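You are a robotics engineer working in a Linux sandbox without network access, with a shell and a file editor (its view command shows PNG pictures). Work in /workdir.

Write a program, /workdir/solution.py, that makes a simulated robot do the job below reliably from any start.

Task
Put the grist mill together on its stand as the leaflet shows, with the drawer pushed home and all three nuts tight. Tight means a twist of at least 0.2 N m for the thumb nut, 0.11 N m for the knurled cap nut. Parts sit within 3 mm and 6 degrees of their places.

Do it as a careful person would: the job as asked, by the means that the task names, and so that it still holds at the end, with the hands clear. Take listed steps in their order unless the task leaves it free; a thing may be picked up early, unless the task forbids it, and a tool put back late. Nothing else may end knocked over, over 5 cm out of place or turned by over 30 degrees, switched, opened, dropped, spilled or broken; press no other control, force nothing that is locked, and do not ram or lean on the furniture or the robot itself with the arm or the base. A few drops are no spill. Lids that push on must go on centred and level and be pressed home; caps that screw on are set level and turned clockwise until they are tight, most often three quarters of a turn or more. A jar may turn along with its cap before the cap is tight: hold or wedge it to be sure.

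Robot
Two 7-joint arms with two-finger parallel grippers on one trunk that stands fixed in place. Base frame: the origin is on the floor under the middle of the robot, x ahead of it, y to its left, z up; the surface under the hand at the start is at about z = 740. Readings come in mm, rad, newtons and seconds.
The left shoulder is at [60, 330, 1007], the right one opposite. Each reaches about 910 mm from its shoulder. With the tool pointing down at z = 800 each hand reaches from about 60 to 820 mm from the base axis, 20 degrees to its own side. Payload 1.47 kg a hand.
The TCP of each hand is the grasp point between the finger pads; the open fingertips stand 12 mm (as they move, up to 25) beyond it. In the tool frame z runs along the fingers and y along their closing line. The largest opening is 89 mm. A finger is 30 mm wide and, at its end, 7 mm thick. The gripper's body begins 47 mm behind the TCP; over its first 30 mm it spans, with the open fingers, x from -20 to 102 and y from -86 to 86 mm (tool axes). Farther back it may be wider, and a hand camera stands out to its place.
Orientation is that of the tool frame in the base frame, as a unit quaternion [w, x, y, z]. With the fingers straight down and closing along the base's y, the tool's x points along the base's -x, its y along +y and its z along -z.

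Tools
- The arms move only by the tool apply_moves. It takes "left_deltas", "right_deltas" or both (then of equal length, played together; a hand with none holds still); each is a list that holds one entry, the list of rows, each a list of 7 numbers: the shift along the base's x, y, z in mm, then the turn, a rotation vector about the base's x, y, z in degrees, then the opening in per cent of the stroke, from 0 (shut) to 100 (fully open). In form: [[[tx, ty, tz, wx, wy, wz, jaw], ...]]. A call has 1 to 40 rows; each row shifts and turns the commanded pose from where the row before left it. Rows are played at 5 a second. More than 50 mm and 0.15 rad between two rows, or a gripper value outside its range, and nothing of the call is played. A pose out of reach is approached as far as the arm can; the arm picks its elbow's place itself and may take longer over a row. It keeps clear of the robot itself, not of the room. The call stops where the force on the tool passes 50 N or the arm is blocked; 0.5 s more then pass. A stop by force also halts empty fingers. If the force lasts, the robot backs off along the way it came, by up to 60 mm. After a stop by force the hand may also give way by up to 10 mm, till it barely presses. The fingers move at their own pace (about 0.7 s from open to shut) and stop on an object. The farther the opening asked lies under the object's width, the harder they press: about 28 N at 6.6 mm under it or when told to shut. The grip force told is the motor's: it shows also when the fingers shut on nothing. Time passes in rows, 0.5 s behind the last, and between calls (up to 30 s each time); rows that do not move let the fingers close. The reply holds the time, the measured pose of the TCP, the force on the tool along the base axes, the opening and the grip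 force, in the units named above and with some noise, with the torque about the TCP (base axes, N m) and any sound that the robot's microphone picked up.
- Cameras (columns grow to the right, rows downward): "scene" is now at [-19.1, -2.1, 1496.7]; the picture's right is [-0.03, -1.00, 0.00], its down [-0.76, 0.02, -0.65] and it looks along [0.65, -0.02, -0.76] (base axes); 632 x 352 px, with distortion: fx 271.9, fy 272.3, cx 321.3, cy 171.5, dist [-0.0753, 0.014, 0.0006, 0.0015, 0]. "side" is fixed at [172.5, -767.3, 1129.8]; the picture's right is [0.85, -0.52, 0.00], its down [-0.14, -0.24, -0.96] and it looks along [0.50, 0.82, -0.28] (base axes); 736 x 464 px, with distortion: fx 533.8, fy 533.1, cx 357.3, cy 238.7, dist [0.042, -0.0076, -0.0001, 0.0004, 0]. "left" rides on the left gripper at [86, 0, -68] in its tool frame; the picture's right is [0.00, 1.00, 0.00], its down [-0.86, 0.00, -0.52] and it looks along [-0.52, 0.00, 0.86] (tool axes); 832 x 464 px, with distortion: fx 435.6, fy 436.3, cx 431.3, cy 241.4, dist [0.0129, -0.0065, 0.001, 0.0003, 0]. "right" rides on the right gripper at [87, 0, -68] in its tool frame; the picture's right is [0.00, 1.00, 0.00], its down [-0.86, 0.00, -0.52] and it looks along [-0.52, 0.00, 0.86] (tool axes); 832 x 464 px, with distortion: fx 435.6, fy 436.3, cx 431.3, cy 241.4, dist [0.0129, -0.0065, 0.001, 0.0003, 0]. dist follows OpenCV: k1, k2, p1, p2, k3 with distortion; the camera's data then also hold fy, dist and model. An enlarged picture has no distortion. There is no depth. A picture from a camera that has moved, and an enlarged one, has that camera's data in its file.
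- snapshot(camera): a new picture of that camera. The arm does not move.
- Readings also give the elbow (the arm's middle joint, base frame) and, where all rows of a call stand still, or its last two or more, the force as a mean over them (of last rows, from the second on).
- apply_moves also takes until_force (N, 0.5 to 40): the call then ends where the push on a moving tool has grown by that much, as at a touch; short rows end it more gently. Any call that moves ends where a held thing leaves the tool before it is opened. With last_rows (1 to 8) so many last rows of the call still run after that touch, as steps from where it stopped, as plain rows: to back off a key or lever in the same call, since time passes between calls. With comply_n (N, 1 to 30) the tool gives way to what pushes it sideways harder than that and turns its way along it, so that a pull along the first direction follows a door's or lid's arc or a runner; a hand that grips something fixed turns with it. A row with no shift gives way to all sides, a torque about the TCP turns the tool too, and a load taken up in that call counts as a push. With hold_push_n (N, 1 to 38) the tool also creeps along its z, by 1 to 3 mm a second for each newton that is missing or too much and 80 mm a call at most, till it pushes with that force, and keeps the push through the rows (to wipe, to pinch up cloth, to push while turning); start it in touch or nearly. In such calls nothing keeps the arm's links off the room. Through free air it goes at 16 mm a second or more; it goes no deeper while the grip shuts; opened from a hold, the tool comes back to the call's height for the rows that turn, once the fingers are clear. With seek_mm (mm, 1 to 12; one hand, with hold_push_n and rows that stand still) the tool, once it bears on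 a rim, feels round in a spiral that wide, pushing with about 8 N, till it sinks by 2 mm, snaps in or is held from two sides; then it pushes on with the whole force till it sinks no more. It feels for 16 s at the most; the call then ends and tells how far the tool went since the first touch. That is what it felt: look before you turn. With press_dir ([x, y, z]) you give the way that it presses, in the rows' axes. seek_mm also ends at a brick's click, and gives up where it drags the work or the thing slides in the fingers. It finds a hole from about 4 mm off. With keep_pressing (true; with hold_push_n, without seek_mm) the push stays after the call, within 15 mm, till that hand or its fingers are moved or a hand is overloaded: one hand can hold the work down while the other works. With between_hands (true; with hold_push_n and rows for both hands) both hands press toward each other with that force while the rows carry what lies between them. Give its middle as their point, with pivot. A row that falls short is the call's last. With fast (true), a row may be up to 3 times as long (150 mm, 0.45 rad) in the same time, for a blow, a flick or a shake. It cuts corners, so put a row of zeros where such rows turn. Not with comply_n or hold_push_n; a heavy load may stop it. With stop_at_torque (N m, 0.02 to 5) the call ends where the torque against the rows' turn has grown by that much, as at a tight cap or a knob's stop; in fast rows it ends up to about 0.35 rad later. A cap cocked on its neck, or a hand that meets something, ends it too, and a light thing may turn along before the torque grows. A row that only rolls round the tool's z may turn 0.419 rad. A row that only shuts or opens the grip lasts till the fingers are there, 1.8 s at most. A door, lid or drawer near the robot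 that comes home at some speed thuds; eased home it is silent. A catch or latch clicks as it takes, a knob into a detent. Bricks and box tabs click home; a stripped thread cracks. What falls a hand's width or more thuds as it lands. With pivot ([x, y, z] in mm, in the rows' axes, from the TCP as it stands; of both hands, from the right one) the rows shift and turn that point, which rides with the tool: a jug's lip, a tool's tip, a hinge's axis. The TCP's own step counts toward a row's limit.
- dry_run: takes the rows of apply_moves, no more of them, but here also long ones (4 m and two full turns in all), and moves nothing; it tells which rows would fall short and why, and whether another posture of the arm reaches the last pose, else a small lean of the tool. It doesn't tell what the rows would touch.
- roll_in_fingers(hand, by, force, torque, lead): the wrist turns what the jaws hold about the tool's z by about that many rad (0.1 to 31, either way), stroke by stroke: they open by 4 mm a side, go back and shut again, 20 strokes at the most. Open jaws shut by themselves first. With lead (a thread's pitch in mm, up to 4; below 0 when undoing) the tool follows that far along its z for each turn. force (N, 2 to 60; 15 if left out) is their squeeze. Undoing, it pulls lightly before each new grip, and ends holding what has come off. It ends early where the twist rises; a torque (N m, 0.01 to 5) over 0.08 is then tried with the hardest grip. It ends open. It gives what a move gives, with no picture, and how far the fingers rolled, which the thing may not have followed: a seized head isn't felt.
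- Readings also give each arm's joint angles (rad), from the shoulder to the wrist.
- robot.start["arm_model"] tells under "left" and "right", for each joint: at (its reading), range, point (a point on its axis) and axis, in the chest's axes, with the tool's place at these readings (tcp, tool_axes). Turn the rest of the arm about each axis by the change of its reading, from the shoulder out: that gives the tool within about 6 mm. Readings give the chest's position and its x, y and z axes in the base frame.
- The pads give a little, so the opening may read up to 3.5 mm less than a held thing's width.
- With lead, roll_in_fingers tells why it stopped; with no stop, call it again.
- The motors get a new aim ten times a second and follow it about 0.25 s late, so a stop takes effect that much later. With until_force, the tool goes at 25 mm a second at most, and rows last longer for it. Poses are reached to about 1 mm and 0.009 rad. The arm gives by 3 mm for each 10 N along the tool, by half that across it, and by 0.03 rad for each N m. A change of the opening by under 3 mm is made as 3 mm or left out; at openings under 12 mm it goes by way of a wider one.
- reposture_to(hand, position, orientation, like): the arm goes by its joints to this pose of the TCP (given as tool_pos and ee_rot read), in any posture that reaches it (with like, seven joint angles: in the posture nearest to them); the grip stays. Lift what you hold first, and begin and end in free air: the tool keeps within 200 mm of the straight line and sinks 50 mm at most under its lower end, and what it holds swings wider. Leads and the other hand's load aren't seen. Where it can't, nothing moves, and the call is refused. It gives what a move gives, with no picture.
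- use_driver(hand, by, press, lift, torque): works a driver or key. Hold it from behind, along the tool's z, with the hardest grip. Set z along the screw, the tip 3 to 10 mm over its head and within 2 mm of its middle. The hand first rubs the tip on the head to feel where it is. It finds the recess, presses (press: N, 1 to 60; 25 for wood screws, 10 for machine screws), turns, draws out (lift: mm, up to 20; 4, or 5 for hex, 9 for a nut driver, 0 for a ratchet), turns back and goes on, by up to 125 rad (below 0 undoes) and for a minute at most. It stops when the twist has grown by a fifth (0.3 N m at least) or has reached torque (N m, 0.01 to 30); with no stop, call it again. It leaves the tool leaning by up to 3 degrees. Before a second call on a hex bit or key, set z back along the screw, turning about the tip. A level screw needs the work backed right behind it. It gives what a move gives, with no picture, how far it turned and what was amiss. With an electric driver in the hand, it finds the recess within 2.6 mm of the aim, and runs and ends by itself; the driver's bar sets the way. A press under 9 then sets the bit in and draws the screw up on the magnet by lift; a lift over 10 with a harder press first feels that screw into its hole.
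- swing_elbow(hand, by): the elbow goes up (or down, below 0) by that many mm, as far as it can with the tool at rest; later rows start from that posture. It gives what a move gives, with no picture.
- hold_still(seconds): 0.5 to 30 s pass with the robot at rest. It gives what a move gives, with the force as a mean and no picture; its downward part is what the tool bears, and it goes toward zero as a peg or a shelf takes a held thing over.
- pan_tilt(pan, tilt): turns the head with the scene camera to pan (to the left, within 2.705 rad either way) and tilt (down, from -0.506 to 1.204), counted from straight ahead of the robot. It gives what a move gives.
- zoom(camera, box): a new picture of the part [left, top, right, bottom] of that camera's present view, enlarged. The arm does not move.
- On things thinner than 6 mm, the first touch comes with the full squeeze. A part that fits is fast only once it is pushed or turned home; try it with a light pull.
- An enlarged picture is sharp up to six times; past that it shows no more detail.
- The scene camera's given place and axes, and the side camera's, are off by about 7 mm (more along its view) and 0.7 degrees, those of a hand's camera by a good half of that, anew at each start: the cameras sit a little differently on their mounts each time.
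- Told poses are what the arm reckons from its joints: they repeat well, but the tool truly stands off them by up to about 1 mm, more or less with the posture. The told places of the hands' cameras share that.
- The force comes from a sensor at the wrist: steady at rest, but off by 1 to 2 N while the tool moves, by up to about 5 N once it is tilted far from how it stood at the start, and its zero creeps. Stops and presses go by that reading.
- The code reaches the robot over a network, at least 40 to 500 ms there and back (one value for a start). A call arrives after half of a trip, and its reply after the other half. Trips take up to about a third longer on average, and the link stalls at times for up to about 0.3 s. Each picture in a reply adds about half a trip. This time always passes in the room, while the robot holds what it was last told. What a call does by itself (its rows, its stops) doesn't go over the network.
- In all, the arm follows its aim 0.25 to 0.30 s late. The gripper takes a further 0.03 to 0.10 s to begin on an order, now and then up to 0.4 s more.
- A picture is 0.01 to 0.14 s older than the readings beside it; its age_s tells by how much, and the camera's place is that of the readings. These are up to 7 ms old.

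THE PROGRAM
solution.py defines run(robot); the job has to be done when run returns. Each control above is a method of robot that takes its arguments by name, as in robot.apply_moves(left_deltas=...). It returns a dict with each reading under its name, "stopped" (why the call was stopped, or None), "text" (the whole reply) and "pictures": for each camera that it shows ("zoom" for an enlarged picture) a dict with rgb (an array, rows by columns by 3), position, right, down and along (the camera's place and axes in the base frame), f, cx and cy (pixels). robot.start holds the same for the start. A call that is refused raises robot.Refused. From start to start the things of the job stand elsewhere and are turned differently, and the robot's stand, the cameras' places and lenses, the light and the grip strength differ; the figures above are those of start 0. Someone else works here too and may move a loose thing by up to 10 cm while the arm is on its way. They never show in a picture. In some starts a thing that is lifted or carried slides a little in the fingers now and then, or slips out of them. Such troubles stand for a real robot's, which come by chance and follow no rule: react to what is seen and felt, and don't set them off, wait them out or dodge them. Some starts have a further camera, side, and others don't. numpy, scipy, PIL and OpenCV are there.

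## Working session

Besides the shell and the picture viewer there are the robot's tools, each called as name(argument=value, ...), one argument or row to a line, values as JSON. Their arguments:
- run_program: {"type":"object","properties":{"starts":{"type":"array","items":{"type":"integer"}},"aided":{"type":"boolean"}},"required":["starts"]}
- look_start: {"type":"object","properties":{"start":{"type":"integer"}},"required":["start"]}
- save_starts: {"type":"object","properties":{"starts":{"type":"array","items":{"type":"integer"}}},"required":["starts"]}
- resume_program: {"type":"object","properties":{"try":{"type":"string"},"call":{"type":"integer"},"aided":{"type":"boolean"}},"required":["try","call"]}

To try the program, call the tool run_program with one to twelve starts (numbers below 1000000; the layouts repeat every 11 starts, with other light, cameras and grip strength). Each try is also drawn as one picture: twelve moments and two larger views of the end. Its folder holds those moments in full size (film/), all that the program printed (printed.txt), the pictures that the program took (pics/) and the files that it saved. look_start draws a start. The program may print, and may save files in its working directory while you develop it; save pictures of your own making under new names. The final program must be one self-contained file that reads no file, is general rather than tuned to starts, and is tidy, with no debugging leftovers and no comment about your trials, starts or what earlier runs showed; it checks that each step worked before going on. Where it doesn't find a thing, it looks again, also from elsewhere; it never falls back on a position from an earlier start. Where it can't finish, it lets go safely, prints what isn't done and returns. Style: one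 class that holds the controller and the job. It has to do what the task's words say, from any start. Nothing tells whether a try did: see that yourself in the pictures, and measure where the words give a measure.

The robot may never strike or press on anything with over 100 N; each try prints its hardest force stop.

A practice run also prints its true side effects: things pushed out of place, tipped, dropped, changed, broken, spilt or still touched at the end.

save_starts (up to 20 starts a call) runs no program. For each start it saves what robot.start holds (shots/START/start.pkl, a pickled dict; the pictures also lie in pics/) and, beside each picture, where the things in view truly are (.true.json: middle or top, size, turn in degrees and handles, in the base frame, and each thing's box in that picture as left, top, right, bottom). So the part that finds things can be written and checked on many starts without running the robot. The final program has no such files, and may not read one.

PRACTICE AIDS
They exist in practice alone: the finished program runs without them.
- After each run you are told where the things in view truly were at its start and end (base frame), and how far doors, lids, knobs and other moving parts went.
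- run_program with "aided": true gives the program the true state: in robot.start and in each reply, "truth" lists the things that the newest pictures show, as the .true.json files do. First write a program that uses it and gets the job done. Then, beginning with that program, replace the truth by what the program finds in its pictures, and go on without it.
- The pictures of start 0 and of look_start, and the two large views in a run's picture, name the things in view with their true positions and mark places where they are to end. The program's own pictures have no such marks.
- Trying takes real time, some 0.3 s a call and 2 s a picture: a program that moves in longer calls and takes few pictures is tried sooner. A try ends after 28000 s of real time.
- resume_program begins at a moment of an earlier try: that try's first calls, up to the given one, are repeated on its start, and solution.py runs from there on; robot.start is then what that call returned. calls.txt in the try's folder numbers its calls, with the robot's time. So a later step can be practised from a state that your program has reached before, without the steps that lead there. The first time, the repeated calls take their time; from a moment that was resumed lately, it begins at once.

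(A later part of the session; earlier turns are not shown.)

```bash
cd /workdir; sed -n 1,75p runs/009_start0/printed.txt | cut -c1-260
```

```text
PLAN drawer left lean 0 cost 1.5
#1 t5 repos r  -> [399.5, -329.8, 1090.2] w89.0 F[-0.3, -0.7, 0.1] M[0.11, -0.04, 0.04] el-332.0 j7 0.01 
#2 t6 apply l[0. 0. 0. 0. 0. 0.]  -> [359.2, 157.0, 1087.2] w16.3 F[-0.1, 0.0, 0.1] M[-0.01, -0.01, 0.0] el418.0 j7 -2.45 
     TEXT ["left joints allow a turn about the tool's z of: [1.745, -6.283]"]
#3 t13 repos l  -> [522.0, 265.3, 844.5] w16.3 F[0.1, -0.1, 0.3] M[0.01, 0.02, 0.01] el316.0 j7 2.07 
#4 zoom left
  measure drawer_pre [ 1.46 -0.71  0.  ] rot[-0.   -0.   -0.07] score 0.73
#5 t15 apply l[  0.2  -2.  -19.5  -0.1  -0.2  -0.3]  -> [522.7, 263.2, 825.3] w16.3 F[0.0, 0.5, 0.0] M[-0.06, -0.01, 0.01] el314.0 j7 2.06 
     TEXT ["left joints allow a turn about the tool's z of: [5.76, -1.047]"]
#6 t16 apply l[-0.5  0.1 -0.3  0.3  0.1  0.3]  -> [522.4, 262.7, 825.5] w16.3 F[0.0, 0.1, -0.1] M[-0.02, 0.0, 0.01] el314.0 j7 2.08 
     TEXT ["left joints allow a turn about the tool's z of: [5.76, -1.047]"]
#7 t18 apply l[-0.2  0.6 -0.5 -0.   0.2 -0.1]  -> [522.3, 263.6, 824.3] w16.3 F[-0.2, 0.1, 0.1] M[-0.01, -0.03, 0.0] el314.0 j7 2.07 
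     TEXT ["left joints allow a turn about the tool's z of: [5.76, -1.047]"]
#8 t19 apply l[-0.1 -0.3  0.7 -0.   0.2 -0.1]  -> [521.4, 263.6, 825.5] w16.3 F[0.0, 0.2, 0.2] M[-0.03, 0.0, 0.0] el314.0 j7 2.06 
     TEXT ["left joints allow a turn about the tool's z of: [5.76, -1.047]"]
#9 t22 apply l[  0.8  -0.3 -40.5  -0.1  -0.2   0.3] {'until_force': 6} -> [522.4, 262.8, 784.6] w16.3 F[-0.2, -0.2, -0.1] M[0.03, -0.03, 0.01] el310.0 j7 2.07 
     TEXT ["left joints allow a turn about the tool's z of: [5.76, -1.047]"]
#10 t23 apply l[-0.2  0.5  0.4 -0.2  0.1 -0.1]  -> [522.4, 262.7, 784.9] w16.3 F[-0.1, -0.3, 0.0] M[0.03, -0.02, 0.01] el311.0 j7 2.06 
     TEXT ["left joints allow a turn about the tool's z of: [5.76, -1.745]"]
#11 t24 apply l[-0.2  0.6  0.1  0.4 -0.4 -0.1]  -> [522.3, 263.7, 784.8] w16.3 F[0.0, 0.0, 0.1] M[0.0, 0.01, 0.01] el310.0 j7 2.06 
     TEXT ["left joints allow a turn about the tool's z of: [5.76, -1.047]"]
#12 t26 apply l[-0.1 -0.4  0.2 -0.2  0.1  0.3]  -> [522.4, 263.0, 786.0] w16.3 F[-0.2, -0.1, 0.2] M[0.0, -0.03, 0.0] el310.0 j7 2.07 
     TEXT ["left joints allow a turn about the tool's z of: [5.76, -1.047]"]
#13 t27 apply l[-0.2  0.3 -1.  -0.   0.2 -0.1]  -> [522.3, 263.3, 784.8] w16.3 F[-0.2, -0.1, -0.2] M[0.01, -0.04, 0.0] el310.0 j7 2.07 
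     TEXT ["left joints allow a turn about the tool's z of: [5.76, -1.047]"]
#14 t28 apply l[0. 0. 0. 0. 0. 0.]  -> [522.3, 263.3, 784.9] w3.8 F[-0.2, 0.1, -0.1] M[-0.01, -0.04, 0.02] el310.0 j7 2.07 
     TEXT ["left joints allow a turn about the tool's z of: [5.76, -1.047]"]
  off centre [ 0.01 -0.14 -0.05]
#15 zoom left
  in hand drawer_shut [-1.01  0.55  0.46 -0.21 -0.82 -0.28] score 0.64
#16 t31 apply l[ 0.  0. 60.  0.  0.  0.]  -> [521.5, 263.6, 844.1] w3.8 F[0.1, 0.0, -0.8] M[0.0, 0.06, 0.0] el315.0 j7 2.07 
     TEXT ["left joints allow a turn about the tool's z of: [5.236, -1.047]"]
#17 t38 repos l  -> [426.9, -9.8, 883.3] w3.8 F[0.1, 0.2, -0.4] M[-0.07, 0.04, 0.0] el260.0 j7 -2.37 
#18 t39 repos l  -> [491.1, -70.2, 842.9] w3.8 F[0.1, -0.1, -1.0] M[-0.02, 0.03, 0.0] el199.0 j7 -2.39 
#19 t41 apply l[  5.2   0.1 -49.    0.2   0.1  -0.2]  -> [499.9, -72.6, 807.2] w3.8 F[-1.8, 2.9, 18.7] M[0.08, 0.26, -0.01] el189.0 j7 -2.40 
     TEXT ["left joints allow a turn about the tool's z of: [1.222, -6.109]"]
#20 t42 apply l[ -3.6   2.5 -13.3   0.3   0.4   0.4]  -> [500.4, -72.5, 800.3] w3.8 F[0.8, 1.2, 25.6] M[0.0, 0.0, 0.04] el189.0 j7 -2.39 
     TEXT ["left joints allow a turn about the tool's z of: [1.222, -6.109]"]
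#21 t43 apply l[-4.1  2.4 -6.4  0.8  0.9 -0.3]  -> [498.9, -72.2, 795.5] w3.8 F[6.0, -2.9, 24.4] M[-0.13, -0.15, 0.02] el187.0 j7 -2.39 
     TEXT ["left joints allow a turn about the tool's z of: [1.222, -6.109]"]
#22 t45 apply l[-2.6  2.1 -1.6  0.4  0.4 -0.2]  -> [495.7, -71.3, 794.2] w3.8 F[5.1, -3.4, 24.0] M[-0.17, -0.08, 0.02] el187.0 j7 -2.39 
     TEXT ["left joints allow a turn about the tool's z of: [1.222, -6.109]"]
#23 zoom left
  in hand drawer_held [-0.35 -0.32  0.41 -0.5  -1.56  0.1 ] score 0.27
#24 snapshot left
  stand None score 0.00 0
#25 t48 apply l[55.6  1.2 -0.3 -0.2 -0.   0.2] {'until_force': 8} -> [498.7, -70.2, 793.3] w3.8 F[0.2, 0.3, -0.1] M[-0.04, 0.02, 0.01] el187.0 j7 -2.40 stopped in row 2 (left hand): the force on the tool changed by as much as was asked; the commanded pose now 
     TEXT ["left joints allow a turn about the tool's z of: [1.222, -5.934]"]
  HEIGHT [-101.02    0.12    0.5 ] rot[ 0.3   0.72 -0.13]
#26 t49 apply l[0. 0. 0. 0. 0. 0.]  -> [498.6, -70.4, 793.3] w14.7 F[0.0, -0.2, 0.2] M[0.03, 0.01, 0.01] el187.0 j7 -2.40 
     TEXT ["left joints allow a turn about the tool's z of: [1.222, -5.934]"]
#27 t51 apply l[ 0.  0. 50.  0.  0.  0.]  -> [499.1, -69.5, 844.3] w14.7 F[0.2, -0.1, 0.0] M[0.02, 0.03, 0.01] el200.0 j7 -2.39 
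     TEXT ["left joints allow a turn about the tool's z of: [1.222, -5.934]"]
#28 t52 apply l[0. 0. 0. 0. 0. 0.]  -> [499.2, -69.7, 844.0] w0.0 F[-0.1, 0.0, 0.1] M[0.0, 0.0, 0.02] el199.0 j7 -2.39 
     TEXT ["left joints allow a turn about the tool's z of: [1.222, -5.934]"]
#29 t54 apply l[-16.9  40.3  -7.2  -0.5  -0.7   0.1]  -> [481.8, -29.9, 836.8] w0.0 F[0.0, 0.1, 0.3] M[-0.02, 0.0, 0.0] el223.0 j7 -2.42 
     TEXT ["left joints allow a turn about the tool's z of: [0.698, -6.109]"]
#30 t56 apply l[  0.4   0.5 -50.    0.1   0.5   0. ]  -> [486.7, -31.4, 818.3] w0.0 F[-0.7, 1.3, 3.1] M[-0.03, 0.0, 0.02] el216.0 j7 -2.45 stopped in row 3 (left hand): the force on the tool passed its limit at 58 N (the readings are from after the stop); the 
     TEXT ["left joints allow a turn about the tool's z of: [1.222, -6.109]", 'stops so far: 1, the hardest at 58 N']
#31 t58 apply l[ 65.6   2.  -31.5   0.9   0.1   0.2] {'until_force': 12} -> [492.1, -34.0, 818.4] w0.0 F[-0.4, 0.2, 0.7] M[0.0, -0.05, 0.0] el215.0 j7 -2.46 stopped in row 4 (left hand): the force on the tool changed by as much as was asked; the commanded pose
     TEXT ["left joints allow a turn about the tool's z of: [1.222, -6.109]", 'stops so far: 1, the hardest at 58 N']
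  pushed to [ 50.15  -4.6  -31.6 ] rot[1.15 0.   0.46]
#32 t66 apply l[ 65.1   4.6 -31.6   1.1  -0.    0.5] {'until_force': 15} -> [554.9, -31.8, 785.7] w0.0 F[-8.4, 1.0, 3.5] M[0.02, 0.09, 0.02] el198.0 j7 -2.51 
     TEXT ["left joints allow a turn about the tool's z of: [1.047, -6.109]", 'stops so far: 1, the hardest at 58 N']
  pushed to [-12.65  -2.4    1.1 ] rot[0.11 0.34 0.23]
#33 t68 apply l[-27.6   2.4   1.1   0.1  -0.3   0.2]  -> [531.9, -27.0, 786.6] w0.0 F[-0.3, 0.1, -0.1] M[-0.01, -0.03, 0.0] el204.0 j7 -2.48 
     TEXT ["left joints allow a turn about the tool's z of: [1.047, -6.109]", 'stops so far: 1, the hardest at 58 N']
#34 t70 apply l[ 0.  0. 70.  0.  0.  0.]  -> [531.5, -27.0, 855.8] w0.0 F[0.1, -0.1, 0.2] M[0.01, 0.02, 0.01] el216.0 j7 -2.49 
     TEXT ["left joints allow a turn about the tool's z of: [0.698, -6.109]", 'stops so far: 1, the hardest at 58 N']
#35 snapshot left
  TRUTH [{'name': 'grits drawer', 'centre': [516.0, -37.0, 776.0], 'size': [85.0, 115.0, 40.0], 'yaw': -90.0, 'tilt': 14, 'foot_top_z': [746.0, 805.0]}]
PLAN sieve ring left lean 0 cost 5.7
#36 t74 apply l[0. 0. 0. 0. 0. 0.]  -> [531.6, -27.2, 855.8] w70.1 F[0.1, -0.1, -0.1] M[0.02, 0.02, 0.01] el216.0 j7 -2.49 
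     TEXT ["left joints allow a turn about the tool's z of: [0.698, -6.109]", 'stops so far: 1, the hardest at 58 N']
#37 t76 repos l  -> [460.7, 26.4, 1006.5] w70.1 F[0.3, -0.2, 0.0] M[0.02, 0.06, 0.0] el285.0 j7 -2.48 
```

```bash
cd /workdir; grep -E "stopped" runs/009_start0/printed.txt | sed 's/.*stopped in/stopped in/' | sort | uniq -c | cut -c1-400; grep -n "" runs/009_start0/printed.txt | grep -v TEXT | sed -n 55,125p | cut -c1-200
```

```text
      1     raise RuntimeError(stopped)
      1 #175 t313 repos l  -> [500.6, -61.0, 860.1] w0.0 F[6.0, 6.9, 5.0] M[-0.67, 0.68, -0.06] el162.0 j7 2.07 stopped (left hand): the force on the tool passed its limit at 68 N (the readings are from after the stop); the commanded pose is now the measured one
      1 RuntimeError: stopped (left hand): the force on the tool passed its limit at 68 N (the readings are from after the stop); the commanded pose is now the measured one
      1 stopped in row 12 (left hand): the force on the tool changed by as much as was asked; the commanded pose now lies on the row's line, as far along as the tool got
      2 stopped in row 2 (left hand): the force on the tool changed by as much as was asked; the commanded pose now lies on the row's line, as far along as the tool got
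      1 stopped in row 3 (left hand): the force on the tool passed its limit at 55 N (the readings are from after the stop); the commanded pose is now the measured one
      1 stopped in row 3 (left hand): the force on the tool passed its limit at 58 N (the readings are from after the stop); the commanded pose is now the measured one
      1 stopped in row 3 (right hand): the force on the tool changed by as much as was asked; the commanded pose now lies on the row's line, as far along as the tool got
      1 stopped in row 4 (left hand): the force on the tool changed by as much as was asked; the commanded pose now lies on the row's line, as far along as the tool got
87:#43 t89 apply l[ 0.8  0.1  0.7  0.1 -0.5  0.2]  -> [720.6, 436.8, 803.9] w70.1 F[-0.1, 0.0, 0.1] M[0.0, -0.02, 0.0] el297.0 j7 2.16 
89:#44 t91 apply l[ -0.5   0.7 -40.8   0.1   0.1   0.3] {'until_force': 6} -> [720.1, 438.3, 762.8] w70.1 F[-0.2, -0.4, 0.1] M[0.06, -0.03, 0.0] el297.0 j7 2.16 
91:#45 t93 apply l[-0.  -0.8  0.3  0.1 -0.  -0.3]  -> [719.9, 437.3, 762.8] w70.1 F[0.0, 0.1, 0.1] M[-0.02, 0.0, 0.01] el295.0 j7 2.15 
93:#46 t94 apply l[ 0.2  0.2  0.3 -0.4 -0.   0.3]  -> [720.1, 437.1, 762.9] w70.1 F[0.1, 0.0, -0.3] M[-0.01, 0.01, 0.01] el297.0 j7 2.15 
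95:#47 t95 apply l[-0.   0.4  0.2  0.1  0.1  0.2]  -> [720.1, 437.1, 763.0] w70.1 F[0.1, -0.1, 0.2] M[0.0, 0.01, 0.0] el297.0 j7 2.16 
97:#48 t96 apply l[-0.   0.4  0.1  0.1  0.1 -0.3]  -> [719.9, 438.0, 763.8] w70.1 F[-0.1, -0.1, -0.1] M[0.02, -0.02, 0.01] el297.0 j7 2.15 
99:#49 t98 apply l[0. 0. 0. 0. 0. 0.]  -> [719.8, 438.3, 763.8] w55.7 F[0.0, 0.4, 0.3] M[-0.05, 0.03, 0.01] el297.0 j7 2.15 
101:  off centre [-0.63 -0.52  0.67]
102:#50 zoom left
103:  in hand sieve ring_shut [ 0.48  0.18 -0.28 -0.32  0.25  0.  ] score 0.82
104:#51 t101 apply l[ 0.  0. 60.  0.  0.  0.]  -> [719.4, 438.7, 823.5] w55.7 F[-0.2, 0.1, -0.6] M[-0.02, -0.03, 0.02] el299.0 j7 2.17 
106:#52 t106 repos l  -> [543.7, 24.8, 993.9] w55.7 F[0.2, -0.2, 0.0] M[0.02, 0.02, 0.01] el256.0 j7 -1.51 
108:#53 t108 repos l  -> [628.9, -29.6, 842.9] w55.7 F[0.1, 0.0, 0.2] M[0.0, 0.0, 0.0] el198.0 j7 -1.51 
110:#54 zoom left
111:  in hand sieve ring_held [-0.87 -0.06  0.33  0.   -0.25 -0.  ] score 0.33
112:#55 snapshot left
113:  stand [-2.07 -0.76 -0.39 -0.06  0.01 -0.02] score 0.88 147
114:#56 t112 apply l[ -0.5  -0.3 -10.3   0.1  -0.1  -0.4]  -> [628.3, -29.5, 833.5] w55.7 F[0.3, 0.1, -0.2] M[-0.02, 0.05, 0.01] el197.0 j7 -1.52 
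116:#57 t113 apply l[ 0.1 -0.4 -0.9  0.1 -0.1  0.1]  -> [628.2, -29.7, 832.5] w55.7 F[0.3, -0.1, -0.3] M[0.02, 0.06, 0.0] el197.0 j7 -1.52 
118:#58 t114 apply l[ 0.2 -0.2  0.1  0.1 -0.1  0.1]  -> [628.7, -30.6, 833.2] w55.7 F[0.1, 0.1, -0.5] M[-0.01, 0.02, 0.01] el197.0 j7 -1.52 
120:#59 t115 apply l[-0.3  0.7 -0.6  0.   0.4  0.1]  -> [628.9, -29.5, 832.5] w55.7 F[0.1, -0.1, -0.4] M[0.01, 0.02, 0.0] el197.0 j7 -1.51 
122:#60 t117 apply l[ -0.5  -0.4 -14.9   0.1  -0.1  -0.4] {'until_force': 7} -> [628.6, -29.9, 821.8] w55.7 F[0.9, 0.1, 4.6] M[0.08, 0.09, -0.01] el196.0 j7 -1.52 
124:  HEIGHT [ 0.14 -0.19  0.2 ] rot[-0.16 -0.04  0.01]
125:#61 t118 hold_ r {'seconds': 0.5} -> [399.7, -329.8, 1090.2] w89.0 F[0.0, -0.4, 0.1] M[0.06, 0.02, 0.02] el-332.0 j7 0.01 
127:#62 t120 apply l[0. 0. 0. 0. 0. 0.]  -> [628.7, -30.0, 821.9] w60.8 F[-0.1, 0.0, 0.5] M[-0.01, -0.01, 0.02] el196.0 j7 -1.52 
129:#63 t122 apply l[ 0.  0. 12.  0.  0.  0.]  -> [627.4, -30.0, 829.1] w60.8 F[0.2, 0.0, 0.4] M[0.01, 0.03, 0.0] el197.0 j7 -1.52 
131:#64 t123 apply l[0. 0. 0. 0. 0. 0.]  -> [627.6, -30.1, 829.2] w69.4 F[-0.1, 0.2, 0.1] M[-0.03, -0.01, 0.0] el196.0 j7 -1.51 
133:#65 t124 apply l[ 0.  0. 13.  0.  0.  0.]  -> [627.2, -29.8, 841.4] w69.4 F[0.2, -0.1, 0.0] M[0.0, 0.03, 0.02] el197.0 j7 -1.51 
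135:#66 zoom left
136:  measure sieve ring_after [-2.02  1.04  0.  ] rot[ 0. -0. -0.] score 0.73
137:  TRUTH [('sieve ring', [628.0, -31.0, 803.0], 174.0, 0, [798.0, 809.0])]
138:PLAN lower bush right lean 0 cost 0.4
139:#67 t130 repos l  -> [399.9, 330.3, 1090.2] w69.4 F[0.6, -0.4, 0.6] M[0.06, 0.11, 0.05] el328.0 j7 -0.01 
141:#68 t132 apply r[0. 0. 0. 0. 0. 0.]  -> [399.8, -329.9, 1090.1] w35.8 F[0.3, -0.7, 0.2] M[0.1, 0.05, 0.04] el-332.0 j7 0.01 
143:#69 t134 repos r  -> [495.2, -315.1, 834.6] w35.8 F[0.7, -0.2, 0.5] M[0.03, 0.09, 0.0] el-328.0 j7 0.56 
145:#70 zoom right
146:  measure lower bush_pre [ 0.51 -0.25  0.  ] rot[ 0. -0. -0.] score 0.87
147:#71 t136 apply r[ -0.8  -0.1 -20.    0.1  -0.1  -0.3]  -> [494.2, -316.1, 814.6] w35.8 F[0.4, 0.0, 0.5] M[0.01, 0.06, 0.0] el-328.0 j7 0.56 
149:#72 t137 apply r[ 0.2  0.9  0.  -0.   0.   0.3]  -> [493.9, -314.7, 814.5] w35.8 F[0.3, -0.1, 0.4] M[0.01, 0.05, 0.0] el-328.0 j7 0.57 
151:#73 t139 apply r[ 0.5 -0.5  0.1  0.   0.1  0.3]  -> [495.1, -315.1, 814.4] w35.8 F[0.4, -0.1, 0.2] M[0.01, 0.06, 0.0] el-328.0 j7 0.56 
153:#74 t140 apply r[-0.7 -0.1  0.2  0.   0.1 -0.3]  -> [493.8, -316.1, 815.4] w35.8 F[0.3, 0.1, 0.3] M[-0.02, 0.05, 0.0] el-328.0 j7 0.56 
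155:#75 t143 apply r[  0.6   0.9 -40.8  -0.    0.    0.2] {'until_force': 6} -> [494.2, -314.3, 773.6] w35.8 F[0.3, 0.0, 0.4] M[0.0, 0.06, -0.01] el-327.0 j7 0.57 
157:#76 t144 apply r[ 0.2 -0.9  1.  -0.   0.   0.2]  -> [494.1, -315.5, 774.9] w35.8 F[0.4, 0.0, 0.3] M[0.0, 0.07, 0.0] el-328.0 j7 0.56 
159:#77 t145 apply r[ 0.3  0.3 -0.3  0.   0.1 -0.3]  -> [495.1, -315.1, 774.7] w35.8 F[0.6, 0.1, 0.3] M[-0.01, 0.09, 0.0] el-327.0 j7 0.57 
161:#78 t147 apply r[-0.7 -0.1 -0.1 -0.   0.   0.2]  -> [494.1, -315.1, 775.0] w35.8 F[0.4, 0.0, 0.1] M[0.01, 0.07, 0.0] el-327.0 j7 0.57 
163:#79 t148 apply r[0. 0. 0. 0. 0. 0.]  -> [494.1, -315.1, 774.9] w21.8 F[0.5, 0.1, 0.3] M[0.0, 0.07, 0.0] el-327.0 j7 0.57 
165:  off centre [ 0.31 -0.03  0.25]
166:#80 zoom right
167:  in hand lower bush_shut [ 0.12 -0.92 -0.33  0.32 -0.23  0.  ] score 0.80
168:#81 t150 apply r[ 0.  0. 60.  0.  0.  0.]  -> [493.4, -315.4, 834.9] w21.8 F[0.4, 0.0, 0.0] M[0.01, 0.07, -0.01] el-328.0 j7 0.56 
170:#82 t154 repos r  -> [543.1, -74.1, 1008.2] w21.8 F[0.3, -0.2, 0.2] M[0.03, 0.05, 0.0] el-274.0 j7 2.58 
172:#83 t156 repos r  -> [628.6, -29.3, 857.9] w21.8 F[0.4, 0.1, 0.0] M[-0.03, 0.08, 0.0] el-223.0 j7 2.57 
174:#84 zoom right
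175:  in hand lower bush_held [-0.6  -0.24 -1.16  0.39 -0.39  0.  ] score 0.82
176:#85 snapshot right
177:  stand [ 0.25  0.52  0.1  -0.13 -0.03 -0.03] score 0.85 170
178:#86 t159 apply r[  0.3   0.2 -14.2  -0.1  -0.1  -0.4]  -> [629.4, -29.3, 844.8] w21.8 F[0.7, -0.1, 0.5] M[0.01, 0.09, 0.0] el-221.0 j7 2.58 
180:#87 t160 apply r[-0.5  0.2 -1.1 -0.1  0.1  0.1]  -> [628.8, -29.3, 843.5] w21.8 F[0.3, -0.1, 0.2] M[0.01, 0.06, -0.01] el-221.0 j7 2.58 
182:#88 t162 apply r[  0.1   0.2 -14.8   0.    0.2   0.1] {'until_force': 7} -> [628.5, -28.8, 832.8] w21.8 F[0.3, 0.0, 0.6] M[0.02, 0.06, 0.0] el-220.0 j7 2.58 stopped in row 3 (right hand): the forc
184:  HEIGHT [-0.06  0.68  0.1 ] rot[ 0.27  0.24 -0.1 ]
185:#89 t164 hold_ r {'seconds': 0.5} -> [628.6, -28.8, 832.8] w21.8 F[0.2, 0.0, 0.5] M[0.02, 0.06, 0.0] el-220.0 j7 2.58 
187:#90 t165 apply r[0. 0. 0. 0. 0. 0.]  -> [629.1, -29.0, 834.4] w26.9 F[-0.1, -0.3, 2.8] M[0.0, 0.0, 0.0] el-220.0 j7 2.58 
189:#91 t166 apply r[ 0.  0. 12.  0.  0.  0.]  -> [627.8, -29.4, 844.4] w26.2 F[0.7, -0.2, 0.0] M[0.03, 0.12, 0.0] el-221.0 j7 2.58 
191:#92 t168 apply r[0. 0. 0. 0. 0. 0.]  -> [627.9, -29.4, 844.7] w35.5 F[0.3, 0.0, 0.3] M[0.01, 0.06, 0.0] el-221.0 j7 2.58 
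193:#93 t169 apply r[ 0.  0. 16.  0.  0.  0.]  -> [628.3, -28.6, 860.3] w35.5 F[0.4, -0.1, 0.2] M[0.02, 0.07, 0.0] el-222.0 j7 2.58 
195:#94 zoom right
196:  measure lower bush_after [1.   0.25 0.  ] rot[ 0. -0. -0.] score 0.77
197:  TRUTH [('sieve ring', [629.0, -30.0, 803.0], 174.0, 0, [798.0, 809.0]), ('brass bush', [628.0, -30.0, 806.0], -132.0, 0, [798.0, 814.0])]
198:PLAN spindle right lean 0 cost 0.0
199:#95 t172 apply r[0. 0. 0. 0. 0. 0.]  -> [628.4, -28.5, 860.6] w25.6 F[0.3, -0.1, 0.2] M[0.01, 0.06, 0.0] el-222.0 j7 2.58 
201:#96 t174 repos r  -> [628.3, -28.7, 1061.2] w25.6 F[0.2, 0.0, 0.5] M[-0.01, 0.05, -0.01] el-217.0 j7 2.58 
```

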